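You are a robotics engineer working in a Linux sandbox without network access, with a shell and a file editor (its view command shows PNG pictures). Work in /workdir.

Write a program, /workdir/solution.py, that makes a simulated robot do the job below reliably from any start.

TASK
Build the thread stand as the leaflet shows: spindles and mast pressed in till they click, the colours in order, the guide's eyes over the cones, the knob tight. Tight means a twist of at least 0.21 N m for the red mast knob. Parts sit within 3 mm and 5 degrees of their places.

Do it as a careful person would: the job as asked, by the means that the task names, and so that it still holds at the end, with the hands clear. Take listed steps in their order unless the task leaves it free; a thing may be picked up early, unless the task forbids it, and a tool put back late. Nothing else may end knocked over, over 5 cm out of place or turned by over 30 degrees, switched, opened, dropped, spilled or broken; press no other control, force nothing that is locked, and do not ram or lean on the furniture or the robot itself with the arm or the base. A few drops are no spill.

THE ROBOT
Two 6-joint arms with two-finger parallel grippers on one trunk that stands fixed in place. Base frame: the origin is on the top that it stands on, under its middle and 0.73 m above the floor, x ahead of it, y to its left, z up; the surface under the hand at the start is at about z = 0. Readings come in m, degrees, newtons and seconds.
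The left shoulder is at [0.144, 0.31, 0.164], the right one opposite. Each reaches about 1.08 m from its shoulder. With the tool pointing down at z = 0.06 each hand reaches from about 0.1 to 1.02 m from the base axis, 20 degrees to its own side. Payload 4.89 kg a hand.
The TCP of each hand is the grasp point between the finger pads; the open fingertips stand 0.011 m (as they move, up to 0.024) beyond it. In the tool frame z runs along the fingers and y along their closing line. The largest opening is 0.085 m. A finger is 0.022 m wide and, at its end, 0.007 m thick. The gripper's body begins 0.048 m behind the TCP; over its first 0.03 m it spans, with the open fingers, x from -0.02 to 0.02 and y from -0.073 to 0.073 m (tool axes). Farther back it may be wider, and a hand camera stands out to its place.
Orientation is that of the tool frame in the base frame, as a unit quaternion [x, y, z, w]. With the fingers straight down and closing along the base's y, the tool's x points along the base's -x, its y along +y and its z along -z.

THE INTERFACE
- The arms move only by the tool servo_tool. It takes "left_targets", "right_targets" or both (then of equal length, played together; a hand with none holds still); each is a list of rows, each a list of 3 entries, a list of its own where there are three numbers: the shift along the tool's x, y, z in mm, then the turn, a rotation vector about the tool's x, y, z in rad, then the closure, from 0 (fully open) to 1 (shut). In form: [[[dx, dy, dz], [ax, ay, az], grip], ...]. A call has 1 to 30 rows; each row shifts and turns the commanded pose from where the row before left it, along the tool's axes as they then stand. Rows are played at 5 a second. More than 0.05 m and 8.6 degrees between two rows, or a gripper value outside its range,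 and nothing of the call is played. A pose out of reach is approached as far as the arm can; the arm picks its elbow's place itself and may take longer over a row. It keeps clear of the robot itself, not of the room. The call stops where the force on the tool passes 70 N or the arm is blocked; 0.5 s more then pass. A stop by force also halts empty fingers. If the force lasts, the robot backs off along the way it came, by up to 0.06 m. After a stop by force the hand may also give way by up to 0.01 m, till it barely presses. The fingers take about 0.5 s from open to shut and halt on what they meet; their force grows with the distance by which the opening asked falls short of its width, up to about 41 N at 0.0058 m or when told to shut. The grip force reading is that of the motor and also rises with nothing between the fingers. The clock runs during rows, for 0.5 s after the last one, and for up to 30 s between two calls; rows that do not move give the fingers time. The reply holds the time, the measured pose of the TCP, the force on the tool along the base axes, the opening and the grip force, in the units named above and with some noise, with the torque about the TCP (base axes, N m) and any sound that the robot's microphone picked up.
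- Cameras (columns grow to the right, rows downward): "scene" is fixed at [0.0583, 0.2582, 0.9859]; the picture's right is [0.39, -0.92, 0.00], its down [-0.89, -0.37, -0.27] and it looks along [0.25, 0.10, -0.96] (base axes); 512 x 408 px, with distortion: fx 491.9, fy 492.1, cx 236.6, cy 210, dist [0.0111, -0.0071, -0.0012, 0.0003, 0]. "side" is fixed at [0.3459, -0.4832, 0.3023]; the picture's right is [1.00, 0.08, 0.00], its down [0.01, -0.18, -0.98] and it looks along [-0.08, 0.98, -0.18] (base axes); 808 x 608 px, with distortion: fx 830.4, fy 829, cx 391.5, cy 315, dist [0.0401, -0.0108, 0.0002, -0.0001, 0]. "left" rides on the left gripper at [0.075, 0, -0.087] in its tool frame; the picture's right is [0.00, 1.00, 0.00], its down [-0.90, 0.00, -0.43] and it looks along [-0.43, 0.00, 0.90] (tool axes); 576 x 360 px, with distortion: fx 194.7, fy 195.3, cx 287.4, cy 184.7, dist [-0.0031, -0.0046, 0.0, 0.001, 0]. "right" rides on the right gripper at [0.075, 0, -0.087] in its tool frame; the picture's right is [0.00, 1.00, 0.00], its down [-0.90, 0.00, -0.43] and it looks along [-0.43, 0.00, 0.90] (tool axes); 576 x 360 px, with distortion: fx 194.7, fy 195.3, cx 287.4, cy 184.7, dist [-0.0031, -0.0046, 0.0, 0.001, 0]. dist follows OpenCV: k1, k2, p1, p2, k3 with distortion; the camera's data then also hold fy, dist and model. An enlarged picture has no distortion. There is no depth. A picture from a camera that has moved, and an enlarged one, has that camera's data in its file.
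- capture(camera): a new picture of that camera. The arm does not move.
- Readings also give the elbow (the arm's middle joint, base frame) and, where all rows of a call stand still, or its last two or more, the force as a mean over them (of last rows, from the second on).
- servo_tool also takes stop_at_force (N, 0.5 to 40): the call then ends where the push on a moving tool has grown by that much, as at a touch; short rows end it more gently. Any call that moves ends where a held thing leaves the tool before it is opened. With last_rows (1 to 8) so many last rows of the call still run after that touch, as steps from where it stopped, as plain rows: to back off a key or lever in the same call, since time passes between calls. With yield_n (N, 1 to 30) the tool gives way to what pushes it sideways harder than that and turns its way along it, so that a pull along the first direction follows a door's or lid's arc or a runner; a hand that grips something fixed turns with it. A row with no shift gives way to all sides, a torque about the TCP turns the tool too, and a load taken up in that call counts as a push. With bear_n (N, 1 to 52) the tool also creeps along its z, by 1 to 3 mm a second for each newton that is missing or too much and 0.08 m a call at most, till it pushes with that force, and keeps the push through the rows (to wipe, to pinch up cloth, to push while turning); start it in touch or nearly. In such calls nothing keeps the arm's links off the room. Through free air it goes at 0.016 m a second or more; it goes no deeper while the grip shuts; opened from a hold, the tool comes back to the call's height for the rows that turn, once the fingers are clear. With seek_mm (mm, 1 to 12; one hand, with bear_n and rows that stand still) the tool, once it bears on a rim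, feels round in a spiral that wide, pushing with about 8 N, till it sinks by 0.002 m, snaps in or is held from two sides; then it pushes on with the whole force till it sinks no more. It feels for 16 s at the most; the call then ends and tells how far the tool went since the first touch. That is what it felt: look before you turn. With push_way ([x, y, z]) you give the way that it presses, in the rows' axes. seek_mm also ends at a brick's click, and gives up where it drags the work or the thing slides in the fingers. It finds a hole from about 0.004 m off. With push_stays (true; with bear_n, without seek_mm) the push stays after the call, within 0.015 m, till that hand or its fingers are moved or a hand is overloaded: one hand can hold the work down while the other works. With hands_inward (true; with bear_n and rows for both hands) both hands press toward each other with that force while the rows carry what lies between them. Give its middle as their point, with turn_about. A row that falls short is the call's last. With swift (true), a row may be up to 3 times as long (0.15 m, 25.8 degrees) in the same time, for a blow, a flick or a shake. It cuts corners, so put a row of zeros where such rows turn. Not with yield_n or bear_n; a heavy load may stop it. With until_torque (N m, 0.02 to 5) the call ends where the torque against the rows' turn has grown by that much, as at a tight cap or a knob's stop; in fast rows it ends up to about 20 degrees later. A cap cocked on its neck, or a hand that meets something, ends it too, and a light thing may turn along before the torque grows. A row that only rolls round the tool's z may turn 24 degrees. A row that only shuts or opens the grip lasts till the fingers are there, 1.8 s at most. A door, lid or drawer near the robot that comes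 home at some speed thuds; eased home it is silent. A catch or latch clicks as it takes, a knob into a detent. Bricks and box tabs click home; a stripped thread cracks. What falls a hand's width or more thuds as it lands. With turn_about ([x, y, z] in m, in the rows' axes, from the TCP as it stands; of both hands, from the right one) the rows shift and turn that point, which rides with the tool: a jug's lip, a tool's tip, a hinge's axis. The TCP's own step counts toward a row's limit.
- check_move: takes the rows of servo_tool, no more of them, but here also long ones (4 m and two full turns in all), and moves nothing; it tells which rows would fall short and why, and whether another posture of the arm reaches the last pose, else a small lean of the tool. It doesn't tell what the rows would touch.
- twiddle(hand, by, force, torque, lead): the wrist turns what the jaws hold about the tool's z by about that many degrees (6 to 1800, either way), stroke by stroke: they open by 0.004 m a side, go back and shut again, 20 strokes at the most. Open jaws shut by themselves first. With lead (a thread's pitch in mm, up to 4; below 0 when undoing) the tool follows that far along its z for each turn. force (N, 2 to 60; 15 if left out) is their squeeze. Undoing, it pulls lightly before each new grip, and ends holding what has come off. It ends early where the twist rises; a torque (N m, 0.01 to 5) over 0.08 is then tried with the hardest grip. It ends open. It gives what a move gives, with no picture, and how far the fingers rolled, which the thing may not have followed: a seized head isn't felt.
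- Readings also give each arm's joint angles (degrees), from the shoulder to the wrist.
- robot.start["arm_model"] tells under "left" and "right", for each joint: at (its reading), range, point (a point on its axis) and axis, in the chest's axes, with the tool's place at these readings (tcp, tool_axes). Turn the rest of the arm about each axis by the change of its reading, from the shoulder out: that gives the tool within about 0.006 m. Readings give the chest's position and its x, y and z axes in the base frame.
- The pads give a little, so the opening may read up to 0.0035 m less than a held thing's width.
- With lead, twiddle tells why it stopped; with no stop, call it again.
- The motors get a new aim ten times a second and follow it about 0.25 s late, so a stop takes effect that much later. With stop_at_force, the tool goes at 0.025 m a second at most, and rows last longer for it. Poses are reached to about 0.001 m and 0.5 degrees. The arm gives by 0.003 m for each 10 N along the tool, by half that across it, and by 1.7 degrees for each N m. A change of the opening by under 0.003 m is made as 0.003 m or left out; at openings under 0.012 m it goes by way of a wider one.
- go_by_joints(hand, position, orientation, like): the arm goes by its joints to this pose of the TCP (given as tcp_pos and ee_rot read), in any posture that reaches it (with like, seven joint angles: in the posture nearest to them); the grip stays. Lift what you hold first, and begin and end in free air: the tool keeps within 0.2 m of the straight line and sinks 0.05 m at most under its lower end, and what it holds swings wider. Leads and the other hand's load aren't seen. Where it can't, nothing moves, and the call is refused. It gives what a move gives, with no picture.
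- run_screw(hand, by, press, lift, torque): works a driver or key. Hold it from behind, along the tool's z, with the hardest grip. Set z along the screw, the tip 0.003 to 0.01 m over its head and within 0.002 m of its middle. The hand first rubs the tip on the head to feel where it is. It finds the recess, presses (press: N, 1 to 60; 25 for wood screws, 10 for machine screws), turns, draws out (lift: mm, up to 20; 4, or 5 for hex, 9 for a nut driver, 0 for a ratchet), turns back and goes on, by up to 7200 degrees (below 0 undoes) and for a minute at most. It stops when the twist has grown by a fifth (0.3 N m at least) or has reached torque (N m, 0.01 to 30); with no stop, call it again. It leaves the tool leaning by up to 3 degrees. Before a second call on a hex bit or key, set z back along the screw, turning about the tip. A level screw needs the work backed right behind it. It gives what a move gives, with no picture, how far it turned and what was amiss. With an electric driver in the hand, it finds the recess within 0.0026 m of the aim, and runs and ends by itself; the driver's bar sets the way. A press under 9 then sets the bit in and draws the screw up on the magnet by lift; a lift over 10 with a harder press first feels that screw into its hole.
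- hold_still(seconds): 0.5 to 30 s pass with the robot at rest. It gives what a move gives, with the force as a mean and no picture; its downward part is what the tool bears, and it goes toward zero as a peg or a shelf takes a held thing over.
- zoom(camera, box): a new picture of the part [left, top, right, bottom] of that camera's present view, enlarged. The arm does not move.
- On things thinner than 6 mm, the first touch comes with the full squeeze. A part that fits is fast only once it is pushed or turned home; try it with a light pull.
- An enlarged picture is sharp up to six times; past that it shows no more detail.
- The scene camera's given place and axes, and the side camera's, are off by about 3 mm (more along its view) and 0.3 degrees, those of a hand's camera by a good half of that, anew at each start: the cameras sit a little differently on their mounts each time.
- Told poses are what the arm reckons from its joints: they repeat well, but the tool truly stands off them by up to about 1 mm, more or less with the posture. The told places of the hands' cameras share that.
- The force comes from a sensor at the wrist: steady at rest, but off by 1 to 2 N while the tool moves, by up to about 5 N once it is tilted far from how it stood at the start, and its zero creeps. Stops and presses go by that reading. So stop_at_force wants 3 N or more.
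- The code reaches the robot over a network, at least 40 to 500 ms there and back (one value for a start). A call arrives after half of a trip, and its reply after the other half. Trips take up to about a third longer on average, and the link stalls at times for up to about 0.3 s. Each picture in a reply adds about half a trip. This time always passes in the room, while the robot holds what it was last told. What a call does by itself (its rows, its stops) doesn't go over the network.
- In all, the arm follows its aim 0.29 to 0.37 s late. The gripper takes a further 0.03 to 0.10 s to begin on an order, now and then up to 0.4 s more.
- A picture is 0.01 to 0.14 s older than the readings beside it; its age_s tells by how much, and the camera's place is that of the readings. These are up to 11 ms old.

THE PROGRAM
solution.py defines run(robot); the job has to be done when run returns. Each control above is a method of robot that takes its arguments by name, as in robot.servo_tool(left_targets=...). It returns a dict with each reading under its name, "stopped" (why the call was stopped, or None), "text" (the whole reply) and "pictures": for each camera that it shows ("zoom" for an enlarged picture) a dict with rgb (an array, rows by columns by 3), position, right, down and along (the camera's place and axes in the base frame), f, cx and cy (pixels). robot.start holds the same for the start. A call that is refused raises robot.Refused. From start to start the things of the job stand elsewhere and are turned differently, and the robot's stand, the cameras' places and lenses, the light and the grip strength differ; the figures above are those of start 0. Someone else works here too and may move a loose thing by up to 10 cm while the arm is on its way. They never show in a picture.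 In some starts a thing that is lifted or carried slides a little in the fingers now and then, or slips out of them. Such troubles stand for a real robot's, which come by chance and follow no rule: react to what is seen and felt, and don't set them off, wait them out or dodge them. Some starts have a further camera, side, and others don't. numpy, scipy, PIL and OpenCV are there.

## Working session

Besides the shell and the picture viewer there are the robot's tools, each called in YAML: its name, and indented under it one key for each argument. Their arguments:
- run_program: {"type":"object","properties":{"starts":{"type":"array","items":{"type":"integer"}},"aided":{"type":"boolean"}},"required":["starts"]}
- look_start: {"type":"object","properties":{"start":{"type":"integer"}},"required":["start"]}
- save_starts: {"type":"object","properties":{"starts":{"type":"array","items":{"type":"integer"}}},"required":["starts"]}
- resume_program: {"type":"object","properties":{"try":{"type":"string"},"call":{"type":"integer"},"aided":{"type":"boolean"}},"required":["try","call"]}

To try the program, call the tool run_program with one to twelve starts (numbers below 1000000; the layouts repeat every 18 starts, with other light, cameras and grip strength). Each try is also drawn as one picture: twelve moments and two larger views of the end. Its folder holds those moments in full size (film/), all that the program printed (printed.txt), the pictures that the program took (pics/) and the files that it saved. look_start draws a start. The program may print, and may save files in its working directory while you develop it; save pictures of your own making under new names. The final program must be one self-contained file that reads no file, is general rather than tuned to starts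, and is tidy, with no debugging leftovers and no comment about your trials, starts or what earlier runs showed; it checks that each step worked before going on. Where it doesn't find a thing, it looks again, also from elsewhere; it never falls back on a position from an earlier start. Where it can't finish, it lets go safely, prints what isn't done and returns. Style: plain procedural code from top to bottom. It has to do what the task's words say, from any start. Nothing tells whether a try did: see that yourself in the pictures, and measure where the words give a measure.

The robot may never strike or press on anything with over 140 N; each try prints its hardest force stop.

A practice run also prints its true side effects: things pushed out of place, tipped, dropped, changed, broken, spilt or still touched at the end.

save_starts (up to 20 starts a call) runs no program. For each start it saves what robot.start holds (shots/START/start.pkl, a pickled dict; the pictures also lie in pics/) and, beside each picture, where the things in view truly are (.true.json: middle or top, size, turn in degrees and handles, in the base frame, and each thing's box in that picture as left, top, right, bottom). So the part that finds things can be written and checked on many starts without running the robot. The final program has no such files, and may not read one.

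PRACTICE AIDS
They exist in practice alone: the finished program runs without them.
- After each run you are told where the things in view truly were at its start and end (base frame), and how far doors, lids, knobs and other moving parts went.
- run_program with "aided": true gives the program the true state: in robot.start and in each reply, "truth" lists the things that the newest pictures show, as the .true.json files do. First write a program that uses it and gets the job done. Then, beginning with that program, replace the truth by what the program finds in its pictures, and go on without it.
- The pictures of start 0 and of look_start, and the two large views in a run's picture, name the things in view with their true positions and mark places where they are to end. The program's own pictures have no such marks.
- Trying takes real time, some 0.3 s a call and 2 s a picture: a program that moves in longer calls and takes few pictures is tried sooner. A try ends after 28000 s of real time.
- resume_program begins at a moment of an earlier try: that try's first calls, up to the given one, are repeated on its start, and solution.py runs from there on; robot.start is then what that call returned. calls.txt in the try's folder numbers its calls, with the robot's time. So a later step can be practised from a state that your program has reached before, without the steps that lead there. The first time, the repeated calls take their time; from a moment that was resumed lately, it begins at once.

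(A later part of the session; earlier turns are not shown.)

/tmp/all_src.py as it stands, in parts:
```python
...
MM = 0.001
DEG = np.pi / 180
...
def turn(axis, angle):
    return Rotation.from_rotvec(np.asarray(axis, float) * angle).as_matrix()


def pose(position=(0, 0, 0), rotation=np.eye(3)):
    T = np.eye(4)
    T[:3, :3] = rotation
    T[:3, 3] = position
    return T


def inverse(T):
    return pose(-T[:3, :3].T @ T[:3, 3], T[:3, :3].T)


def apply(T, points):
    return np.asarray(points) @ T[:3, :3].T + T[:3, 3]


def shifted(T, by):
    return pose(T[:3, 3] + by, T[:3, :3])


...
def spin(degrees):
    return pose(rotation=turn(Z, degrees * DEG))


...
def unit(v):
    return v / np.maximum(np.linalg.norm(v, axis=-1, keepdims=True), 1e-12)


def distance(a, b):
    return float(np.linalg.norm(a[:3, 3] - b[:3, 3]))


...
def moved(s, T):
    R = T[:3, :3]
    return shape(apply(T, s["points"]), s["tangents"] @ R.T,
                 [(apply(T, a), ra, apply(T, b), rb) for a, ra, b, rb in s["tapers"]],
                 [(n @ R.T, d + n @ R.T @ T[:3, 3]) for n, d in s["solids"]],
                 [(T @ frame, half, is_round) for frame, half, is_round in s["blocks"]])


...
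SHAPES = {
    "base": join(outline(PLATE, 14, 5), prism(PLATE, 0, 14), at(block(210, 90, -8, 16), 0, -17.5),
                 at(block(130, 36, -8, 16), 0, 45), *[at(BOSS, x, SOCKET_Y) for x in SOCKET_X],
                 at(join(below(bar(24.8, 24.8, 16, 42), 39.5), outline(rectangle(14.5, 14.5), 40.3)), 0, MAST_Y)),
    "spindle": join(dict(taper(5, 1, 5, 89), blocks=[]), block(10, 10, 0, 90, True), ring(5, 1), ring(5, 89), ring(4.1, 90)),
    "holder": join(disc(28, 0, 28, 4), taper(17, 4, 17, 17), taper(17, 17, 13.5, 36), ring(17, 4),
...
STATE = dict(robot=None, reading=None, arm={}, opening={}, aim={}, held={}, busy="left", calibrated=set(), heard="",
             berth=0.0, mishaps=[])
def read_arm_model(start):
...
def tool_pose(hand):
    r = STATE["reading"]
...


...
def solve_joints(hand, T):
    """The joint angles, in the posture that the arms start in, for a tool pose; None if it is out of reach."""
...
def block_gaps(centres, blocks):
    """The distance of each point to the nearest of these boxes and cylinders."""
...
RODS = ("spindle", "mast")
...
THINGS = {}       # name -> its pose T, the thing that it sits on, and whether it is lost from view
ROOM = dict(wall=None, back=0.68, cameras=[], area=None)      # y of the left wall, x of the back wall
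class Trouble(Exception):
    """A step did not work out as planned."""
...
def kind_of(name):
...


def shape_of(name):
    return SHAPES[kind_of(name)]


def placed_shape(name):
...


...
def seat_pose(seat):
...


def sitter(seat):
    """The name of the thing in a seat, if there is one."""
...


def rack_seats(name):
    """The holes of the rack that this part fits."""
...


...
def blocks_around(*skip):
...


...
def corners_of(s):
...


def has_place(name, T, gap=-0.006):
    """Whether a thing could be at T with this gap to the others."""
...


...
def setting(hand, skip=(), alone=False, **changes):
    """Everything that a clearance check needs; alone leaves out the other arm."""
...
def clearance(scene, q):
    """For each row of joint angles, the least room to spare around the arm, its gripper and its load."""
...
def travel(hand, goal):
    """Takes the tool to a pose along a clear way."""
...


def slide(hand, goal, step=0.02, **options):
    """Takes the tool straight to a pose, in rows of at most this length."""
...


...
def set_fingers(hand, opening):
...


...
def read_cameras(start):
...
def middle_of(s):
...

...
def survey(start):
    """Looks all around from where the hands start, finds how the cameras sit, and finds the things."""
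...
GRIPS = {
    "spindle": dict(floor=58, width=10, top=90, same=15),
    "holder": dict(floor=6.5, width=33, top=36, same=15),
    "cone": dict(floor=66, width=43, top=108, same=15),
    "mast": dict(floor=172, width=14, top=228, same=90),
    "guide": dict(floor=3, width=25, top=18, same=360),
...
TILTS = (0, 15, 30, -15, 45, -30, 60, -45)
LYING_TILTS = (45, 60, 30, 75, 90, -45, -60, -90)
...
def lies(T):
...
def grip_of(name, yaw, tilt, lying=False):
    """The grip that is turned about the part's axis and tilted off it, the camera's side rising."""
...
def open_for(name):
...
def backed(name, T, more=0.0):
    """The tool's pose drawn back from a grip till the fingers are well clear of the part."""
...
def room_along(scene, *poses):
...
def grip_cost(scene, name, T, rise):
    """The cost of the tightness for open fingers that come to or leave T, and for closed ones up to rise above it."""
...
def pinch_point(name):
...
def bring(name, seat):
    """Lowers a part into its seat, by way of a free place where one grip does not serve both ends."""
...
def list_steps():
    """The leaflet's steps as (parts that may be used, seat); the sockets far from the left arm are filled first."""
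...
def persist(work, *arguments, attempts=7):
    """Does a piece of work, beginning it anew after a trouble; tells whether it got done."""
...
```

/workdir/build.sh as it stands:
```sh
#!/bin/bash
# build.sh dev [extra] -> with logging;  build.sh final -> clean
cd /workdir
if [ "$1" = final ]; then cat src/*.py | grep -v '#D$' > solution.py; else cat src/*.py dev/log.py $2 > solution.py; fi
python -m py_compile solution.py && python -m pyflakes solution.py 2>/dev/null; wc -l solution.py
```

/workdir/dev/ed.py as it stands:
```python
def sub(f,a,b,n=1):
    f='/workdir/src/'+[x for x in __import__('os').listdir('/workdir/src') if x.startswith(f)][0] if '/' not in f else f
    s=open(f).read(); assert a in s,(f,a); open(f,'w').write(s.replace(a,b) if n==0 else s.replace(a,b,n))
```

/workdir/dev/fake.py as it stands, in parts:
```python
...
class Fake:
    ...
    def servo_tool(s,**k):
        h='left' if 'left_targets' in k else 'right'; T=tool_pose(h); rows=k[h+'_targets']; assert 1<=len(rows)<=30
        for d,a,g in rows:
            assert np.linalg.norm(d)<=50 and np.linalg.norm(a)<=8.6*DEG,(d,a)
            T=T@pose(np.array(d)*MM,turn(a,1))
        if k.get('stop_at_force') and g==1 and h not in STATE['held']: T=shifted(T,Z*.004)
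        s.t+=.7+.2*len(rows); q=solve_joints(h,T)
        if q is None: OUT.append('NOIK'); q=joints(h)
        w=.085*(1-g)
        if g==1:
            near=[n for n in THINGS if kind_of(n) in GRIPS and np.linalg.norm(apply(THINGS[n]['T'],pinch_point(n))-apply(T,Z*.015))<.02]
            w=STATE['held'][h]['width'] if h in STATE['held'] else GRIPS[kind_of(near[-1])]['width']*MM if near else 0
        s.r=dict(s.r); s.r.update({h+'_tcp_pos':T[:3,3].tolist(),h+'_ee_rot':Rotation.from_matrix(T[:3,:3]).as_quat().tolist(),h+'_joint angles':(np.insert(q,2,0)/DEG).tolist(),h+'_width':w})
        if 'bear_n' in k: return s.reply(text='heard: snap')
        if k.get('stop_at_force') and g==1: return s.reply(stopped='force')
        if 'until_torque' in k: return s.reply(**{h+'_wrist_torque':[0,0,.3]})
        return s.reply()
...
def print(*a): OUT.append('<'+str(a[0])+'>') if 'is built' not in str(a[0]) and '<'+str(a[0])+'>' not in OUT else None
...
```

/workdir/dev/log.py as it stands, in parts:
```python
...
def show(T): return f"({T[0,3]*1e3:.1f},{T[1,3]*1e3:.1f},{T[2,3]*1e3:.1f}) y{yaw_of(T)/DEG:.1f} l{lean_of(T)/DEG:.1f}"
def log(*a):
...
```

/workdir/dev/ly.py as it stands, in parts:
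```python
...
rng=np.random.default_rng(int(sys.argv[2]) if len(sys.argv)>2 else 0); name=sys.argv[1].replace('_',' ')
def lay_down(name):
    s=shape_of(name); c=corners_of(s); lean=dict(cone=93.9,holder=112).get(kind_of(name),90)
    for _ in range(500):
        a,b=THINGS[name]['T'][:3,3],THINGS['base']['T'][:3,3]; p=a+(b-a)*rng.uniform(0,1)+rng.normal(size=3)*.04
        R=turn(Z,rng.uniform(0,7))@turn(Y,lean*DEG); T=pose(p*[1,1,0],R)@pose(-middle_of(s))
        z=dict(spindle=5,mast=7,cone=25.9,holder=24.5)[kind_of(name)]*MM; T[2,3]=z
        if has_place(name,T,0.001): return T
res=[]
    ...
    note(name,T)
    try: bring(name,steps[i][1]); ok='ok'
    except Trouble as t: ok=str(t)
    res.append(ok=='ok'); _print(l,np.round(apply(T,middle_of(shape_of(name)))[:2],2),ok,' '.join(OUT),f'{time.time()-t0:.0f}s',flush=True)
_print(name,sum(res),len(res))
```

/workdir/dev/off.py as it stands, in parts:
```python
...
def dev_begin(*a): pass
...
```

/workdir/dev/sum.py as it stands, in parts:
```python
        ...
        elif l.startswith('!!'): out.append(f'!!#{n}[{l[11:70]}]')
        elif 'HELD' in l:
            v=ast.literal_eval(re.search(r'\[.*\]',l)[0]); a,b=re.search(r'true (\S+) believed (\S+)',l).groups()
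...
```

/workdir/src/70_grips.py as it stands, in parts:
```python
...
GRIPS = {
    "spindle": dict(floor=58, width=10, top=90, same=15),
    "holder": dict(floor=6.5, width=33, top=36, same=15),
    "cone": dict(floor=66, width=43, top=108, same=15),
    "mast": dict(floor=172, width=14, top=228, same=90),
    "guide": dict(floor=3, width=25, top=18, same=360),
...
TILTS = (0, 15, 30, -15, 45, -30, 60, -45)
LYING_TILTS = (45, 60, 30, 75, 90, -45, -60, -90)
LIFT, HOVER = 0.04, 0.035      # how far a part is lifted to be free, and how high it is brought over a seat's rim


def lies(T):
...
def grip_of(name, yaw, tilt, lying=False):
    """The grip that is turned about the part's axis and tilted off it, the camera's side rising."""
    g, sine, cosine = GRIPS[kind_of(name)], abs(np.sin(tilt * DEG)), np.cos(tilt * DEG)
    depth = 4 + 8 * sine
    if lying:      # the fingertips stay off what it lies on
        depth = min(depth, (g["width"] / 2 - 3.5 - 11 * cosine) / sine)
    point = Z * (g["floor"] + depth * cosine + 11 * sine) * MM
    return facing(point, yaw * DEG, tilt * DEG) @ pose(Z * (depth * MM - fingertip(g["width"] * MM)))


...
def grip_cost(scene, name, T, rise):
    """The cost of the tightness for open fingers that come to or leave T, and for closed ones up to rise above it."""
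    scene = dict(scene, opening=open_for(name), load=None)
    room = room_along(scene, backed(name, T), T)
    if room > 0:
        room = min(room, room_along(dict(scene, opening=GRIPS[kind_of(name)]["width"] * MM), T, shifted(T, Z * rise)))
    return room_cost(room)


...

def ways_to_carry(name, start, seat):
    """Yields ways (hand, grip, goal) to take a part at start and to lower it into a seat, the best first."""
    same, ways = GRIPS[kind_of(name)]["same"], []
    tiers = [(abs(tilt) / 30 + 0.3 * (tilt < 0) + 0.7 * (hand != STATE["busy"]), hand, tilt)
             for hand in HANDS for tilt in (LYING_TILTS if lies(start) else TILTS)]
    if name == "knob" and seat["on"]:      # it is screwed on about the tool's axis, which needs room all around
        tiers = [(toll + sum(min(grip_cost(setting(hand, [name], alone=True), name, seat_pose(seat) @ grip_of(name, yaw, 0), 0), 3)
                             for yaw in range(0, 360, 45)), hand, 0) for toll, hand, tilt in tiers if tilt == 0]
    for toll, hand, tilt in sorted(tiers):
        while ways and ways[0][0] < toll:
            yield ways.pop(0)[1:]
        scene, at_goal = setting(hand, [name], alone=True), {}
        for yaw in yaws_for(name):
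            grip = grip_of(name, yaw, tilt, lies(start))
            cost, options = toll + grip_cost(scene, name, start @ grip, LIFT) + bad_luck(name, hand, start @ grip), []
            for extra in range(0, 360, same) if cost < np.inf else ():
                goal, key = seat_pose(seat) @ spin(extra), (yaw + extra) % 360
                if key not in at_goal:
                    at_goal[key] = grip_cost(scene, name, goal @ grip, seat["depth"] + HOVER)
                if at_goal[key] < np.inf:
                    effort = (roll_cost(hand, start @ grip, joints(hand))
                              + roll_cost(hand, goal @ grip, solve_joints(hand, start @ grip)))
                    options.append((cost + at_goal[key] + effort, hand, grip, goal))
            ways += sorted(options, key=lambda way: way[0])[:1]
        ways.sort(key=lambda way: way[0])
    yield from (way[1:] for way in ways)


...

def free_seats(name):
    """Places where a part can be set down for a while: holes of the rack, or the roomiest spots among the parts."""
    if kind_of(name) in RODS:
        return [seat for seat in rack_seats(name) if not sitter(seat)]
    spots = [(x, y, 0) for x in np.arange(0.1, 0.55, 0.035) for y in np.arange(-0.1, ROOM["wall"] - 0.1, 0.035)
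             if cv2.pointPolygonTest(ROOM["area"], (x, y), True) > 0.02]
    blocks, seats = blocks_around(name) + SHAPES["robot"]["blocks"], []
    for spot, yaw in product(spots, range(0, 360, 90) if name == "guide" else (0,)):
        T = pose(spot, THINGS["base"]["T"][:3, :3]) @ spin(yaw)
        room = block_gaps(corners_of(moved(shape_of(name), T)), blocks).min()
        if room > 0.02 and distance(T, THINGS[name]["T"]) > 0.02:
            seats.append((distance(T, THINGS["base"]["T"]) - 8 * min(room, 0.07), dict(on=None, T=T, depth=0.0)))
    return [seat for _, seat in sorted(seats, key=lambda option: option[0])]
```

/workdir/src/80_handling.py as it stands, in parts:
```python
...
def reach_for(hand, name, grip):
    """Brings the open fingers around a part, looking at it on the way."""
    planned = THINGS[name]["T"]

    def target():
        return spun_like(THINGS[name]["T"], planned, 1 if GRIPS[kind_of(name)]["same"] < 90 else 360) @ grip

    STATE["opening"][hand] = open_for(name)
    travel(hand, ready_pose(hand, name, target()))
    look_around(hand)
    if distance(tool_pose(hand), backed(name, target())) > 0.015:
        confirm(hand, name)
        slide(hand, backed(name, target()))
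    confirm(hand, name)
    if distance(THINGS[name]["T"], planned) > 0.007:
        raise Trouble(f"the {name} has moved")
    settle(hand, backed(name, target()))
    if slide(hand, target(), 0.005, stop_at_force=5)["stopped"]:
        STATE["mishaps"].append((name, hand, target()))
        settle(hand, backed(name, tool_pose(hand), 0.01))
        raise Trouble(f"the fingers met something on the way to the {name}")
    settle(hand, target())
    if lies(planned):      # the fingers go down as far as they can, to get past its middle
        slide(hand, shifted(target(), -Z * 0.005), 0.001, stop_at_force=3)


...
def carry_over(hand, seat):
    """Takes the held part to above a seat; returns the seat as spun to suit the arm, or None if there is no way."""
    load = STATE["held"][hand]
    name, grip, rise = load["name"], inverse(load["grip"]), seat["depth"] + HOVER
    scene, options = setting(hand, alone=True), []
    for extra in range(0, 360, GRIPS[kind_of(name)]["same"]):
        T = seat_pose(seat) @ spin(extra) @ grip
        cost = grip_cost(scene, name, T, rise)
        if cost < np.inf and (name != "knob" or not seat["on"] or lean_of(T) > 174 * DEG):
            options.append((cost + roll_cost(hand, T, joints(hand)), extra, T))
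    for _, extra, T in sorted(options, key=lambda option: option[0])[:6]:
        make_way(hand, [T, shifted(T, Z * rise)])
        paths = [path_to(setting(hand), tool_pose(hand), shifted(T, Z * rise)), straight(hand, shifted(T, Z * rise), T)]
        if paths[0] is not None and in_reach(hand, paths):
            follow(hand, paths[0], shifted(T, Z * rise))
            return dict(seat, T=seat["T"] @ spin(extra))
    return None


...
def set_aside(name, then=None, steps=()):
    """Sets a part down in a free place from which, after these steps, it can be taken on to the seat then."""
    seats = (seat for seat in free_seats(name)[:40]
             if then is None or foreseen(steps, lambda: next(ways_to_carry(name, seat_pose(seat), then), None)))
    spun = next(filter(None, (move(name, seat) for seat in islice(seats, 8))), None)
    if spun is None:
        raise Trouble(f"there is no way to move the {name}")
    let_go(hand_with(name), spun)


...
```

View /workdir/start0/pics/000_scene.png

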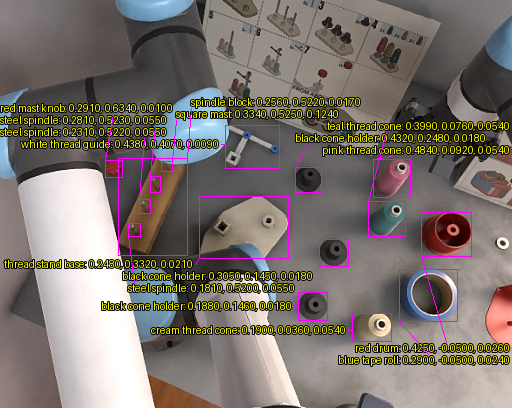

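```bash
cd /workdir && cat > /tmp/e.py <<'E'
exec(open('dev/ed.py').read())
sub('70','''LYING_TILTS = (45, 60, 30, 75, 90, -45, -60, -90)
''','')
sub('70','3.5 - 11 * cosine) / sine)','3.5 - 11 * abs(cosine)) / sine)')
sub('70','''def ways_to_carry(name, start, seat):''','''def stances(name, start, goal):
    """How a part may be held on its way between two poses, as (cost, tilt, how far below its usual grip)."""
    if lies(goal):
        lows = np.arange(0, GRIPS[kind_of(name)]["floor"], 25) * MM
        return [(abs(abs(tilt) - 90) / 30, tilt, low) for tilt in (90, -90, 65, 115, 45, 135) for low in lows]
    if lies(start):
        return [(abs(abs(tilt) - 50) / 30 + 0.3 * (tilt < 0), tilt, 0) for tilt in (45, 60, 30, 75, -45, -60)]
    return [(abs(tilt) / 30 + 0.3 * (tilt < 0), tilt, 0) for tilt in TILTS]


def ways_to_carry(name, start, seat):''')
sub('70','''    tiers = [(abs(tilt) / 30 + 0.3 * (tilt < 0) + 0.7 * (hand != STATE["busy"]), hand, tilt)
             for hand in HANDS for tilt in (LYING_TILTS if lies(start) else TILTS)]
''','''    tiers = [(toll + 0.7 * (hand != STATE["busy"]), hand, tilt, low)
             for hand in HANDS for toll, tilt, low in stances(name, start, seat_pose(seat))]
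''')
sub('70','''for yaw in range(0, 360, 45)), hand, 0) for toll, hand, tilt in tiers if tilt == 0]
    for toll, hand, tilt in sorted(tiers):''','''for yaw in range(0, 360, 45)), hand, 0, 0) for toll, hand, tilt, _ in tiers if tilt == 0]
    for toll, hand, tilt, low in sorted(tiers):''')
sub('70','''            grip = grip_of(name, yaw, tilt, lies(start))
''','''            grip = shifted(grip_of(name, yaw, tilt, lies(start)), -Z * low)
''')
sub('70','''    scene = dict(scene, opening=open_for(name), load=None)
    room = room_along(scene, backed(name, T), T)
''','''    scene = dict(scene, opening=open_for(name), load=None)
    room = room_along(scene, backed(name, T), T) if T[2, 2] < 0 else 0
''')
sub('70','''    if kind_of(name) in RODS:
        return [seat for seat in rack_seats(name) if not sitter(seat)]
''','''    s, now = shape_of(name), THINGS[name]["T"]
    rests = [spin(yaw) for yaw in (range(0, 360, 90) if name == "guide" else (0,)) if kind_of(name) not in RODS]
    rests += [spin(yaw) @ lying_pose(s) for yaw in range(0, 360, 30) if lies(now)]
''')
sub('70','''    for spot, yaw in product(spots, range(0, 360, 90) if name == "guide" else (0,)):
        T = pose(spot, THINGS["base"]["T"][:3, :3]) @ spin(yaw)
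        room = block_gaps(corners_of(moved(shape_of(name), T)), blocks).min()
        if room > 0.02 and distance(T, THINGS[name]["T"]) > 0.02:
            seats.append((distance(T, THINGS["base"]["T"]) - 8 * min(room, 0.07), dict(on=None, T=T, depth=0.0)))
    return [seat for _, seat in sorted(seats, key=lambda option: option[0])]''','''    for spot, rest in product(spots, rests):
        T = pose(spot, THINGS["base"]["T"][:3, :3]) @ rest
        room = block_gaps(apply(T, corners), blocks).min()
        if room > 0.02 and distance(T, now) > 0.02:
            cost = distance(T, THINGS["base"]["T"]) - 8 * min(room, 0.07) + lies(T)
            seats.append((cost, dict(on=None, T=T, depth=0.0)))
    seats.sort(key=lambda option: option[0])
    return [seat for seat in rack_seats(name) if not sitter(seat)] + [seat for _, seat in seats]''')
sub('70','''    blocks, seats = blocks_around(name) + SHAPES["robot"]["blocks"], []
''','''    blocks, corners, seats = blocks_around(name) + SHAPES["robot"]["blocks"], corners_of(s), []
''')
sub('70','''def free_seats(name):''','''def lying_pose(name):
    """How a part lies on the table with its middle at the origin."""
    lean, height = GRIPS[kind_of(name)]["lying"]
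    return pose(Z * height * MM, turn(Y, lean * DEG)) @ pose(-middle_of(shape_of(name)))


def free_seats(name):''')
sub('70','lying_pose(s)','lying_pose(name)')
sub('70','top=90, same=15','top=90, same=15, lying=(90, 5)')
sub('70','top=228, same=90','top=228, same=90, lying=(90, 7)')
sub('70','top=108, same=15','top=108, same=15, lying=(93.9, 22.7)')
sub('70','top=36, same=15','top=36, same=15, lying=(114, 20)')
sub('80','free_seats(name)[:40]','free_seats(name)[:150]')
s=open('dev/ly.py').read()
s=s.replace("p=a+(b-a)*rng.uniform(0,1)+rng.normal(size=3)*.04","p=a+(b-a)*rng.uniform(0,1)**2+rng.normal(size=3)*.05")
s=s.replace("""        R=turn(Z,rng.uniform(0,7))@turn(Y,lean*DEG); T=pose(p*[1,1,0],R)@pose(-middle_of(s))
        z=dict(spindle=5,mast=7,cone=25.9,holder=24.5)[kind_of(name)]*MM; T[2,3]=z
        if has_place(name,T,0.001): return T""","""        for z in (0,.0161,.0341):
            T=pose(p*[1,1,0]+Z*z)@spin(rng.uniform(0,360))@lying_pose(name)
            if has_place(name,T,0.0) and (z==0 or block_gaps(p*[1,1,0]+Z*(z-.003),blocks_around(name))<0): return T""")
s=s.replace("    try: bring(","    pk=next(ways_to_carry(name,T,dict(on=None,T=T,depth=0)),None) is not None\n    try: bring(").replace("[:2],2),ok,","[:3],2),'P' if pk else '-',ok[:22],")
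open('dev/ly.py','w').write(s)
E
python /tmp/e.py; export OMP_NUM_THREADS=1 OPENBLAS_NUM_THREADS=1; (timeout 560 python dev/ly.py spindle_1 > /tmp/f1.txt 2>&1 & timeout 560 python dev/ly.py mast > /tmp/f2.txt 2>&1; wait); cut -c1-110 /tmp/f1.txt /tmp/f2.txt
```

```text
0 [0.18 0.36 0.02] - there is no way to mov  11s
1 [0.27 0.29 0.02] P the fingers did not cl L115 5s
2 [0.31 0.43 0.04] P there is no way to mov L90 8s
3 [0.35 0.54 0.04] - there is no way to mov  12s
4 [0.31 0.44 0.04] - there is no way to mov  11s
5 [0.34 0.39 0.01] - there is no way to mov  12s
6 [0.35 0.32 0.  ] P there is no way to mov R90 6s
7 [0.17 0.38 0.  ] - there is no way to mov  12s
8 [0.39 0.36 0.02] P ok L60 1s
9 [0.34 0.29 0.  ] - there is no way to mov  12s
10 [0.3  0.49 0.04] P the fingers did not cl L65 4s
11 [0.25 0.51 0.  ] P there is no way to mov R115 10s
12 [0.19 0.39 0.  ] P ok L60 2s
13 [0.18 0.49 0.04] - there is no way to mov  12s
14 [0.24 0.5  0.02] - there is no way to mov  12s
15 [0.22 0.54 0.  ] - there is no way to mov  9s
16 [0.25 0.35 0.04] P ok L60 1s
17 [0.2  0.41 0.01] P the fingers did not cl R115 5s
spindle 1 3 18
0 [0.25 0.4  0.02] - there is no way to mov  4s
1 [0.38 0.38 0.04] P the fingers did not cl L115 2s
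2 [0.29 0.43 0.04] P the fingers did not cl R65 2s
3 [0.38 0.55 0.04] P there is no way to mov L90 3s
4 [0.38 0.35 0.01] P the fingers did not cl L90 3s
5 [0.39 0.44 0.04] P the fingers did not cl L90 2s
6 [0.41 0.42 0.04] P the fingers did not cl R90 3s
7 [0.29 0.29 0.02] P ok L45x L60x R60 43s
8 [0.3  0.54 0.04] P the fingers did not cl L90 3s
9 [0.35 0.54 0.01] - there is no way to mov  5s
10 [0.4  0.48 0.04] P the fingers did not cl R115 2s
11 [0.32 0.44 0.04] P the fingers did not cl R90 3s
12 [0.35 0.23 0.02] P ok R60 2s
13 [0.36 0.45 0.04] P ok R60 19s
14 [0.37 0.61 0.01] P the fingers did not cl L115 3s
15 [0.4  0.42 0.04] P ok R75 3s
16 [0.26 0.36 0.04] P ok L45 1s
17 [0.4  0.5  0.01] - there is no way to mov  4s
mast 5 18
```

```bash
cd /workdir && cat > /tmp/e.py <<'E'
exec(open('dev/ed.py').read())
sub('80','''        cost = grip_cost(scene, name, T, rise)
''','''        cost = grip_cost(scene, name, shifted(T, Z * REACH_DOWN * lies(seat["T"])), rise)
''')
sub('80','-Z * 0.005), 0.001, stop_at_force=3)','-Z * REACH_DOWN), 0.001, stop_at_force=3)')
sub('70','''over a seat's rim
''','''over a seat's rim
REACH_DOWN = 0.005             # how much lower than planned the fingers may go on a part that lies
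''')
sub('./dev/fake.py',"np.linalg.norm(apply(THINGS[n]['T'],pinch_point(n))-apply(T,Z*.015))<.02]","block_gaps(apply(T,Z*.018),placed_shape(n)['blocks'])<.008]")
E
python /tmp/e.py; export OMP_NUM_THREADS=1 OPENBLAS_NUM_THREADS=1; ((timeout 280 python dev/ly.py spindle_1; timeout 280 python dev/ly.py holder_1) > /tmp/f1.txt 2>&1 & (timeout 280 python dev/ly.py mast; timeout 280 python dev/ly.py teal_cone) > /tmp/f2.txt 2>&1; wait); cat /tmp/f1.txt /tmp/f2.txt | grep -v ' ok [LR][0-9]* [0-9]*s' | grep -v ' - there'| cut -c1-110
```

```text
1 [0.27 0.29 0.02] P ok L115 L45 7s
2 [0.31 0.43 0.04] P ok L90 L60 7s
6 [0.35 0.32 0.  ] P ok R90 L75 6s
10 [0.3  0.49 0.04] P ok L65 L60 6s
11 [0.25 0.51 0.  ] P ok R115 R60 10s
17 [0.2  0.41 0.01] P ok R115 L60 7s
spindle 1 9 18
1 [0.13 0.22 0.02] P ok R115 R60 22s
2 [0.31 0.07 0.02] P there is no way to mov  19s
3 [0.16 0.24 0.02] P there is no way to mov  15s
4 [0.23 0.07 0.02] P there is no way to mov  19s
8 [-0.02  0.24  0.02] P there is no way to mov  14s
9 [0.35 0.14 0.02] P there is no way to mov  17s
10 [0.2  0.12 0.02] P there is no way to mov  18s
11 [0.12 0.22 0.02] P ok R115 R60 25s
12 [0.15 0.27 0.02] P there is no way to mov  15s
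13 [0.31 0.   0.02] P ok L75x R60 38s
14 [0.23 0.24 0.02] P there is no way to mov  12s
15 [0.2  0.07 0.02] P there is no way to mov  14s
17 [0.12 0.22 0.02] P there is no way to mov  12s
holder 1 8 18
1 [0.38 0.38 0.04] P ok L115 R60 3s
2 [0.29 0.43 0.04] P ok R65 R60 3s
3 [0.38 0.55 0.04] P ok L90 L45 4s
4 [0.38 0.35 0.01] P ok L90 L45 3s
5 [0.39 0.44 0.04] P ok L90 L45 3s
6 [0.41 0.42 0.04] P ok R90 R45 3s
7 [0.29 0.29 0.02] P ok L45x L60x R60 41s
8 [0.3  0.54 0.04] P ok L90 R75 4s
10 [0.4  0.48 0.04] P ok R115 R60 3s
11 [0.32 0.44 0.04] P ok R90 R75 4s
14 [0.37 0.61 0.01] P ok L115 R60 5s
mast 15 18
1 [0.13 0.06 0.02] P there is no way to mov  9s
3 [0.03 0.16 0.02] P there is no way to mov  7s
4 [0.06 0.14 0.02] P there is no way to mov  6s
6 [0.14 0.02 0.02] P ok L45 R0 7s
7 [0.   0.19 0.02] P ok R75x R75 R0 19s
8 [0.59 0.09 0.02] P there is no way to mov  7s
9 [ 0.14 -0.07  0.02] P there is no way to mov  7s
15 [ 0.37 -0.05  0.02] P ok L60 R0 6s
16 [0.09 0.15 0.02] P there is no way to mov  9s
teal cone 11 18
```

```bash
cd /workdir && cat > /tmp/e.py <<'E'
exec(open('dev/ed.py').read())
sub('70','''    rests += [spin(yaw) @ lying_pose(name) for yaw in range(0, 360, 30) if lies(now)]
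''','''    if lies(now):
        rests = [spin(yaw) @ lying_pose(name) for yaw in range(0, 360, 30)]
''')
sub('70',' + lies(T)\n','\n')
E
python /tmp/e.py; export OMP_NUM_THREADS=1 OPENBLAS_NUM_THREADS=1; ((timeout 560 python dev/ly.py holder_1) > /tmp/f1.txt 2>&1 & (timeout 560 python dev/ly.py teal_cone) > /tmp/f2.txt 2>&1; wait); cat /tmp/f1.txt /tmp/f2.txt | grep -v ' ok [LR][0-9]* [0-9]*s' | grep -v ' - there'| cut -c1-110
```

```text
1 [0.13 0.22 0.02] P ok R115 R60 8s
2 [0.31 0.07 0.02] P ok L115 L60 4s
3 [0.16 0.24 0.02] P ok R90 R60 8s
4 [0.23 0.07 0.02] P ok L90 L60 3s
8 [-0.02  0.24  0.02] P ok R115x L135 R60 10s
9 [0.35 0.14 0.02] P ok L115 R60 4s
10 [0.2  0.12 0.02] P ok L90 L60 4s
11 [0.12 0.22 0.02] P ok R115 R60 17s
12 [0.15 0.27 0.02] P ok R115 R60 7s
13 [0.31 0.   0.02] P ok L75x R60 36s
14 [0.23 0.24 0.02] P ok R115 R60 4s
15 [0.2  0.07 0.02] P ok L115 L60 5s
17 [0.12 0.22 0.02] P ok R90x R115 L60 5s
holder 1 18 18
1 [0.13 0.06 0.02] P ok L90 R75 6s
3 [0.03 0.16 0.02] P ok R90x R115 L60 5s
4 [0.06 0.14 0.02] P ok R90 R60 4s
6 [0.14 0.02 0.02] P ok L90 L45 6s
8 [0.59 0.09 0.02] P ok L90 L75 5s
9 [ 0.14 -0.07  0.02] P ok L90 L60 8s
15 [ 0.37 -0.05  0.02] P ok L90 R45 5s
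16 [0.09 0.15 0.02] P ok R90 R75 4s
teal cone 17 18
```

```bash
cd /workdir && cat > dev/x13.py <<'E'

# forced tip-overs in practice, to try the recovery
DROP = dict(left=dict(spindle=2, holder=1, cone=1, mast=1), done=set(), rng=None)
_carry_over = carry_over
def carry_over(hand, seat):
    load = STATE['held'][hand]; name = load['name']; k = kind_of(name); rng = DROP['rng']
    if DROP['left'].get(k) and name not in DROP['done'] and seat['on'] == 'base':
        for _ in range(300):
            a, b = THINGS[name]['T'][:3, 3], seat_pose(seat)[:3, 3]
            p = (a + (b - a) * rng.uniform(0, 1) + rng.normal(size=3) * .07) * [1, 1, 0]
            T = pose(p + Z * rng.uniform(.025, .05), turn(unit(np.r_[rng.normal(size=2), 0]), dict(holder=65, cone=45).get(k, 30) * DEG) @ (tool_pose(hand) @ load['grip'])[:3, :3])
            G = T @ inverse(load['grip']); q = solve_joints(hand, G)
            if q is None or cv2.pointPolygonTest(ROOM["area"], p[:2].tolist(), True) < .02 or block_gaps(p, blocks_around(name)) < .04: continue
            if clearance(dict(setting(hand), opening=.07), q)[0] < .01: continue
            try: travel(hand, G)
            except Trouble as t:
                if hand not in STATE['held']: raise
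                continue
            DROP['left'][k] -= 1; DROP['done'].add(name); del STATE['held'][hand]; log('DROP', name, show(T))
            set_fingers(hand, load['width'] + .025); slide(hand, backed(name, tool_pose(hand), .02))
            THINGS[name] = dict(T=T, on=None, lost=True)
            raise Trouble('dropped ' + name)
    return _carry_over(hand, seat)
def run(robot):
    dev_begin(robot)
    STATE.update(robot=robot, reading=robot.start, opening={hand: 0.085 for hand in HANDS})
    read_arm_model(robot.start); read_cameras(robot.start); survey(robot.start)
    DROP['rng'] = np.random.default_rng(int(robot.start['pictures']['scene']['position'][0] * 1e5) % 1000)
    steps = list_steps(); bad = []
    while len(steps) > 2:
        persist(save_from_blocking, steps, attempts=1)
        if not persist(do_step, steps, attempts=5):
            bad.append(steps[0][0][0]); log('!! GAVE UP', steps[0][0])
            if any(t['lost'] for t in THINGS.values()) or STATE['held'] or kind_of(bad[-1]) == 'spindle': break
        steps.pop(0)
    print('failed', bad, 'left', len(steps))
E
./build.sh dev dev/x13.py; python - <<'E'
exec(open('/workdir/dev/ed.py').read())
sub('./dev/sum.py',"        elif 'HELD' in l:","        elif l.startswith('  fallen'): out.append('F'+re.sub(r'\\.0\\b|np.float64| ','',l[9:].split(' ',1)[1] if 0 else l[9:])[:75]+f'#{n}')\n        elif 'HELD' in l:")
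E
```

```text
2207 solution.py
```

run_program:
  starts: [49,51,52]
  aided: true

```text
start 49: the program ran to its end; ended at 1082 s after 583 calls; force stops 0; side effects: ts spindle2 is still touched; picture: runs/026_start49/film.png
truly, at the start (base frame, m): thread stand base middle [0.21, 0.263, 0.021], turned -11.0 degrees; black cone holder middle [0.347, -0.017, 0.018], turned -8.0 degrees; pink thread cone middle [0.512, -0.03, 0.054], turned -98.0 degrees; black cone holder middle [0.293, 0.08, 0.018], turned -58.0 degrees; cream thread cone middle [0.161, 0.019, 0.054], turned 34.0 degrees; black cone holder middle [0.395, 0.095, 0.018], turned -98.0 degrees; teal thread cone middle [0.106, 0.124, 0.054], turned 10.0 degrees; white thread guide middle [0.432, 0.278, 0.009], turned -75.0 degrees; steel spindle middle [0.201, 0.498, 0.055], turned -105.0 degrees; steel spindle middle [0.249, 0.485, 0.055], turned -105.0 degrees; steel spindle middle [0.297, 0.472, 0.055], turned -105.0 degrees; square mast middle [0.348, 0.459, 0.124], turned -105.0 degrees; red mast knob middle [0.47, 0.459, 0.01], turned 92.0 degrees; spindle block middle [0.273, 0.478, 0.017], turned -105.0 degrees; thread stand leaflet middle [0.622, 0.264, 0.133], turned -91.0 degrees; red drum middle [0.425, -0.15, 0.026], turned -90.0 degrees
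truly, at the end (base frame, m): thread stand base middle [0.21, 0.263, 0.021], turned -11.0 degrees; black cone holder middle [0.347, -0.017, 0.018], turned -8.0 degrees; pink thread cone middle [0.512, -0.03, 0.054], turned -98.0 degrees; black cone holder middle [0.293, 0.08, 0.018], turned -58.0 degrees; cream thread cone middle [0.161, 0.019, 0.054], turned 34.0 degrees; black cone holder middle [0.395, 0.087, 0.018], turned -105.0 degrees; teal thread cone middle [0.106, 0.124, 0.054], turned 10.0 degrees; white thread guide middle [0.432, 0.278, 0.009], turned -75.0 degrees; steel spindle middle [0.273, 0.226, 0.061], turned -116.0 degrees; steel spindle middle [0.402, 0.134, 0.047], turned -152.0 degrees; steel spindle middle [0.401, 0.345, 0.005], turned -99.0 degrees; square mast middle [0.348, 0.459, 0.124], turned -105.0 degrees; red mast knob middle [0.47, 0.459, 0.01], turned 92.0 degrees; thread stand leaflet middle [0.622, 0.264, 0.133], turned -91.0 degrees; red drum middle [0.425, -0.15, 0.026], turned -90.0 degrees; blue tape roll middle [0.29, -0.15, 0.024], turned -90.0 degrees
dropped spindle 3
dropped spindle 2
the holder 2 is not where it was
the fingers did not close on the spindle 2 as they should
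the spindle 2 is nowhere to be seen
the spindle 2 is not where it was
there is no way to move the spindle 2
failed ['spindle 1'] left 11

start 51: the program ran to its end; ended at 1480 s after 901 calls; force stops 0; side effects: none; picture: runs/026_start51/film.png
truly, at the start (base frame, m): thread stand base middle [0.137, 0.199, 0.021], turned 148.0 degrees; black cone holder middle [0.209, -0.009, 0.018], turned 61.0 degrees; pink thread cone middle [0.426, -0.021, 0.054], turned -147.0 degrees; black cone holder middle [0.306, 0.172, 0.018], turned 88.0 degrees; cream thread cone middle [0.113, -0.006, 0.054], turned -56.0 degrees; black cone holder middle [0.322, 0.047, 0.018], turned 39.0 degrees; teal thread cone middle [0.255, -0.105, 0.054], turned -106.0 degrees; white thread guide middle [0.402, 0.245, 0.009], turned -95.0 degrees; steel spindle middle [0.265, 0.383, 0.055], turned -88.0 degrees; steel spindle middle [0.315, 0.385, 0.055], turned -88.0 degrees; steel spindle middle [0.365, 0.387, 0.055], turned -88.0 degrees; square mast middle [0.417, 0.389, 0.124], turned -88.0 degrees; red mast knob middle [0.182, 0.413, 0.01], turned -100.0 degrees; spindle block middle [0.34, 0.386, 0.017], turned -88.0 degrees; thread stand leaflet middle [0.579, 0.2, 0.133], turned -90.0 degrees; red drum middle [0.375, -0.2, 0.026], turned -90.0 degrees
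truly, at the end (base frame, m): thread stand base middle [0.137, 0.199, 0.021], turned 148.0 degrees; black cone holder middle [0.15, 0.219, 0.052], turned 74.0 degrees; pink thread cone middle [0.393, 0.151, 0.023], turned 139.0 degrees; black cone holder middle [0.093, 0.256, 0.052], turned 58.0 degrees; cream thread cone middle [0.113, -0.006, 0.054], turned -56.0 degrees; black cone holder middle [0.207, 0.183, 0.052], turned 169.0 degrees; teal thread cone middle [0.255, -0.105, 0.054], turned -106.0 degrees; white thread guide middle [0.404, 0.247, 0.009], turned -93.0 degrees; steel spindle middle [0.15, 0.219, 0.061], turned -77.0 degrees; steel spindle middle [0.093, 0.256, 0.061], turned 44.0 degrees; steel spindle middle [0.208, 0.183, 0.061], turned 29.0 degrees; square mast middle [0.417, 0.389, 0.124], turned -88.0 degrees; red mast knob middle [0.182, 0.413, 0.01], turned -100.0 degrees; spindle block middle [0.34, 0.386, 0.017], turned -88.0 degrees
dropped spindle 3
the holder 3 is not where it was
dropped spindle 2
dropped holder 1
dropped pink cone
the pink cone is nowhere to be seen
the pink cone is nowhere to be seen
the pink cone is nowhere to be seen
the pink cone is nowhere to be seen
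failed ['pink cone'] left 6

start 52: the program ran to its end; ended at 909 s after 474 calls; force stops 0; side effects: none; picture: runs/026_start52/film.png
truly, at the start (base frame, m): thread stand base middle [0.235, 0.209, 0.021], turned -89.0 degrees; black cone holder middle [0.097, 0.065, 0.018], turned -55.0 degrees; pink thread cone middle [0.398, -0.034, 0.054], turned -163.0 degrees; black cone holder middle [0.269, 0.002, 0.018], turned -114.0 degrees; cream thread cone middle [0.112, -0.095, 0.054], turned -61.0 degrees; black cone holder middle [0.399, 0.07, 0.018], turned 104.0 degrees; teal thread cone middle [0.047, 0.172, 0.054], turned 36.0 degrees; white thread guide middle [0.377, 0.212, 0.009], turned -92.0 degrees; steel spindle middle [0.218, 0.375, 0.055], turned -93.0 degrees; steel spindle middle [0.268, 0.372, 0.055], turned -93.0 degrees; steel spindle middle [0.318, 0.369, 0.055], turned -93.0 degrees; square mast middle [0.371, 0.367, 0.124], turned -93.0 degrees; red mast knob middle [0.034, 0.257, 0.01], turned -140.0 degrees; spindle block middle [0.293, 0.371, 0.017], turned -93.0 degrees; thread stand leaflet middle [0.579, 0.2, 0.133], turned -90.0 degrees; red drum middle [0.375, -0.2, 0.026], turned -90.0 degrees
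truly, at the end (base frame, m): thread stand base middle [0.235, 0.209, 0.021], turned -89.0 degrees; black cone holder middle [0.097, 0.065, 0.018], turned -55.0 degrees; pink thread cone middle [0.398, -0.034, 0.054], turned -163.0 degrees; black cone holder middle [0.269, 0.002, 0.018], turned -114.0 degrees; cream thread cone middle [0.112, -0.095, 0.054], turned -61.0 degrees; black cone holder middle [0.399, 0.07, 0.018], turned 104.0 degrees; teal thread cone middle [0.047, 0.172, 0.054], turned 36.0 degrees; white thread guide middle [0.377, 0.212, 0.009], turned -92.0 degrees; steel spindle middle [0.218, 0.375, 0.055], turned -93.0 degrees; steel spindle middle [0.158, 0.248, 0.017], turned -92.0 degrees; steel spindle middle [0.181, 0.179, 0.021], turned 89.0 degrees; square mast middle [0.371, 0.367, 0.124], turned -93.0 degrees; red mast knob middle [0.034, 0.257, 0.01], turned -140.0 degrees; spindle block middle [0.293, 0.371, 0.017], turned -93.0 degrees; blue tape roll middle [0.24, -0.2, 0.024], turned -90.0 degrees; thread stand leaflet middle [0.579, 0.2, 0.133], turned -90.0 degrees
dropped spindle 3
the spindle 3 is nowhere to be seen
the spindle 3 is nowhere to be seen
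dropped spindle 2
the spindle 2 did not click
failed ['spindle 1'] left 12
```

```bash
cd /workdir
python dev/sum.py 026 1500; for s in 49 51 52; do echo $s; grep -n "DROP\|TRUE steel\|TRUE pink" runs/026_start$s/log.txt | cut -c1-90 | head -24; done
```

```text
start49 t1082 |sp3 L0 L0 !!#40[dropped spindle 3] l#43:spin.14/0.8 l#45:spin.00/0.0 l#49:spin.12/0.8 l#51:spin.09/0.7 l#55:spin.23/0.8 l#57:spin.08/0.7 l#61:spin.20/0.8 l#63:spin.11/0.7 Fspindle30.80[403,351,6]l89->[((0.72),'[402,349,3]l91'),((0.67),'[402,349,4]#68|sp2 L15 !!#82[dropped spindle 2] l#85:spin.22/0.8 l#87:spin.06/0.5 l#89:spin.04/0.7 l#93:spin.38/0.7 l#97:spin.15/0.8 l#101:spin.14/0.8 Fspindle20.73[402,139,5]l90->[((0.48),'[401,135,5]l90'),((0.47),'[388,149,41#106 Fspindle20.52[396,136,41]l31->[((0.57),'[400,135,17]l88'),((0.53),'[398,136,#112 l#117:spin.21/0.8 l#119:spin.06/0.7 l#121:spin.05/0.7 l#125:spin.13/0.8 l#129:spin.17/0.8 l#131:spin.14/0.6 l#133:spin.10/0.7 Fspindle20.83[402,139,5]l90->[((0.5),'[401,136,6]l86'),((0.45),'[401,136,5]l#138 Fspindle20.63[403,137,44]l17->[((0.61),'[400,136,18]l88'),((0.54),'[400,136,#144|sp1 R30 R30 *|sp2 R65 l#186:hold.21/0.9 !!#184[the holder 2 is not where it was]|sp2 R90 l#193:spin.57/1.0 l#196:spin.57/1.0 !!#202[the fingers did not close on the spindle 2 as they should] l#207:spin.00/0.0 l#211:spin.08/0.8 l#213:spin.20/0.3 l#215:spin.05/0.7 l#217:spin.07/0.7 l#221:spin.17/0.7 Fspindle20.62[404,135,11]l89->[((0.5),'[402,135,4]l90'),((0.42),'[396,148,39#226 l#231:spin.16/0.4 l#233:spin.00/0.0 l#235:spin.21/0.2 l#239:spin.17/0.3 l#241:spin.09/0.7 l#243:spin.15/0.7 l#247:spin.15/0.8 Fspindle20.80[402,138,5]l90->[((0.53),'[394,130,12]l82'),((0.51),'[402,135,4#252 Fspindle20.52[405,149,54]l39->[((0.58),'[401,134,21]l90'),((0.56),'[400,133 => failed ['spindle 1']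 left 11
start51 t1479 |sp3 R15 R15 !!#41[dropped spindle 3] l#44:spin.43/0.9 l#48:spin.12/0.8 l#52:spin.37/0.8 l#56:spin.00/0.0 Fspindle30.84[254,119,5]l90->[((0.6),'[258,117,5]l90'),((0.59),'[257,117,6]l#61|sp3 L75 L75 l#78:hold.09/1.0 !!#76[the holder 3 is not where it was]|sp3 L60 *|sp2 R0 !!#124[dropped spindle 2] l#127:spin.06/0.8 l#129:spin.18/0.2 l#131:spin.18/0.1 l#135:spin.14/0.7 l#137:spin.06/0.7 l#141:spin.08/0.8 l#143:spin.10/0.7 l#145:spin.09/0.7 l#149:spin.21/0.8 l#151:spin.10/0.7 l#153:spin.24/0.7 Fspindle20.77[304,299,5]l90->[((0.58),'[302,303,5]l90'),((0.53),'[302,303,6]#158 Fspindle20.60[189,243,5]l90->[((0.38),'[158,261,28]l80'),((0.37),'[155,264,2#164 Fspindle20.60[147,270,5]l90->[((0.4),'[187,247,24]l89'),((0.36),'[187,247,25#173 l#179:spin.21/0.8 l#181:spin.06/0.7 l#186:spin.35/0.8 l#191:spin.35/0.8 l#193:spin.04/0.7 Fspindle20.64[301,301,5]l90->[((0.61),'[302,303,5]l90'),((0.53),'[302,303,4]#198|sp1 R0 *|sp2 R90 l#230:spin.60/1.0 low-2 R45 held[0,1,-4]t1/0.2 low5 * low4 low4|ho1 R0 !!#291[dropped holder 1]|ho1 R0|ho2 R0|ho3 R0 R0|pi R0 !!#389[dropped pink cone] l#392:pink.31/0.2 l#397:pink.27/0.7 l#402:pink.24/1.0 l#404:pink.18/1.0 l#408:pink.28/0.9 Fpinkcone0.71[393,150,25]l90->[((0.46),'[393,152,26]l91'),((0.37),'[399,162,#414 l#419:pink.53/0.2 l#427:pink.24/0.9 Fpinkcone0.74[393,151,25]l90->[((0.54),'[393,152,25]l90'),((0.4),'[387,141,2#433 l#438:pink.29/1.0 Fpinkcone0.46[396,132,60]l90->[((0.58),'[393,150,25]l90'),((0.41),'[398,160,#449 l#455:pink.38/1.0 l#460:pink.23/1. => failed ['pink cone'] left 6
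start52 t909 |sp3 R15 R15 !!#41[dropped spindle 3] l#44:spin.00/0.0 l#49:spin.16/0.8 l#51:spin.14/0.2 l#56:spin.38/0.2 l#58:spin.12/0.7 l#63:spin.15/0.7 l#65:spin.03/0.7 Fspindle30.52[-53,52,53]l41->[((0.31),'[-84,44,38]l39'),((0.3),'[-93,36,13]l#78 Fspindle30.47[183,177,21]l90->[((0.49),'[184,182,25]l95'),((0.39),'[173,182,#84 l#89:spin.18/0.8 l#91:spin.06/0.7 l#95:spin.18/0.8 l#97:spin.13/0.3 l#101:spin.26/0.7 l#103:spin.04/0.7 Fspindle30.63[182,177,21]l69->[((0.53),'[182,182,25]l90'),((0.47),'[182,182,#108 l#113:spin.13/0.6 l#117:spin.17/0.7 l#121:spin.14/0.7 l#127:spin.14/0.8 l#133:spin.07/0.8 l#135:spin.10/0.3 l#139:spin.24/0.2 l#143:spin.00/0.0 l#145:spin.14/0.7 Fspindle30.57[287,273,22]l113->[((0.39),'[283,282,21]l90'),((0.36),'[279,291#150 Fspindle30.49[405,364,23]l114->[((0.29),'[407,343,79]l13'),((0.27),'[407,343#156 l#161:spin.16/0.7 l#165:spin.17/0.8 l#167:spin.10/0.4 l#171:spin.11/0.8 Fspindle30.55[425,225,45]l0->[((0.46),'[379,211,15]l103'),((0.37),'[356,216,#176 Fspindle30.52[287,281,21]l90->[((0.37),'[283,283,20]l90'),((0.34),'[283,283,#182 l#187:spin.18/0.8 Fspindle30.48[301,152,29]l57->[((0.26),'[287,157,18]l107'),((0.26),'[287,144#196 !!#196[the spindle 3 is nowhere to be seen] l#200:spin.13/0.7 l#202:spin.00/0.0 l#207:spin.10/0.8 l#212:spin.13/0.8 l#214:spin.04/0.7 l#218:spin.38/0.7 l#220:spin.07/0.7 Fspindle30.49[-49,59,53]l42->[((0.43),'[-87,22,18]l73'),((0.43),'[-89,35,15]#231 Fspindle30.47[178,176,30]l125->[((0.52),'[182,182,23]l86'),((0.48),'[182,182#237 l#242:spi => failed ['spindle 1'] left 12
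49
57:      TRUE steel spindle [0.297, 0.472, 0.095] -105.0 0
62:      TRUE steel spindle [0.355, 0.358, 0.077] -101.0 30
64:DROP spindle 3 (333.5,353.9,38.5) y-18.2 l30.0
65:      TRUE steel spindle [0.401, 0.345, 0.005] -99.0 90
101:      TRUE steel spindle [0.249, 0.485, 0.095] -105.0 0
106:      TRUE steel spindle [0.368, 0.19, 0.083] -109.0 30
108:DROP spindle 2 (358.5,210.9,44.9) y-10.6 l30.1
110:      TRUE steel spindle [0.399, 0.132, 0.008] -153.0 87
181:      TRUE steel spindle [0.201, 0.498, 0.095] -105.0 0
186:      TRUE steel spindle [0.271, 0.226, 0.113] -116.0 0
198:      TRUE steel spindle [0.272, 0.226, 0.086] -116.0 0
204:      TRUE steel spindle [0.272, 0.227, 0.083] -116.0 0
206:      TRUE steel spindle [0.272, 0.227, 0.062] -116.0 0
552:      TRUE steel spindle [0.402, 0.133, 0.007] -152.0 87
554:      TRUE steel spindle [0.402, 0.134, 0.047] -152.0 87
51
60:      TRUE steel spindle [0.365, 0.387, 0.095] -88.0 0
65:      TRUE steel spindle [0.224, 0.083, 0.078] -84.0 30
67:DROP spindle 3 (209.5,64.7,38.8) y-2.0 l30.0
69:      TRUE steel spindle [0.257, 0.119, 0.005] -41.0 90
130:      TRUE steel spindle [0.257, 0.118, 0.045] -42.0 90
135:      TRUE steel spindle [0.206, 0.182, 0.115] 29.0 0
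145:      TRUE steel spindle [0.208, 0.183, 0.086] 29.0 1
151:      TRUE steel spindle [0.208, 0.183, 0.083] 29.0 1
153:      TRUE steel spindle [0.208, 0.183, 0.062] 29.0 0
175:      TRUE steel spindle [0.314, 0.385, 0.095] -88.0 0
180:      TRUE steel spindle [0.259, 0.279, 0.08] -85.0 30
182:DROP spindle 2 (236.4,269.9,41.1) y-0.8 l30.0
183:      TRUE steel spindle [0.303, 0.302, 0.005] -65.0 90
259:      TRUE steel spindle [0.265, 0.383, 0.095] -88.0 0
264:      TRUE steel spindle [0.15, 0.219, 0.114] -77.0 0
274:      TRUE steel spindle [0.151, 0.219, 0.086] -77.0 0
280:      TRUE steel spindle [0.15, 0.219, 0.082] -77.0 0
282:      TRUE steel spindle [0.15, 0.219, 0.062] -77.0 0
306:      TRUE steel spindle [0.303, 0.303, 0.045] -67.0 90
311:      TRUE steel spindle [0.241, 0.285, 0.041] -122.0 90
320:      TRUE steel spindle [0.24, 0.285, 0.009] -122.0 90
322:      TRUE steel spindle [0.24, 0.285, 0.005] -122.0 90
343:      TRUE steel spindle [0.24, 0.285, 0.045] -121.0 90
349:      TRUE steel spindle [0.092, 0.257, 0.123] 44.0 1
52
60:      TRUE steel spindle [0.318, 0.37, 0.095] -93.0 0
65:      TRUE steel spindle [0.143, 0.179, 0.078] -97.0 30
67:DROP spindle 3 (130.0,195.9,39.1) y1.3 l30.0
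68:      TRUE steel spindle [0.181, 0.18, 0.021] 89.0 90
364:      TRUE steel spindle [0.268, 0.373, 0.095] -93.0 0
369:      TRUE steel spindle [0.136, 0.238, 0.078] -90.0 30
371:DROP spindle 2 (116.1,231.4,39.5) y-5.9 l29.9
372:      TRUE steel spindle [0.158, 0.248, 0.017] -92.0 74
```

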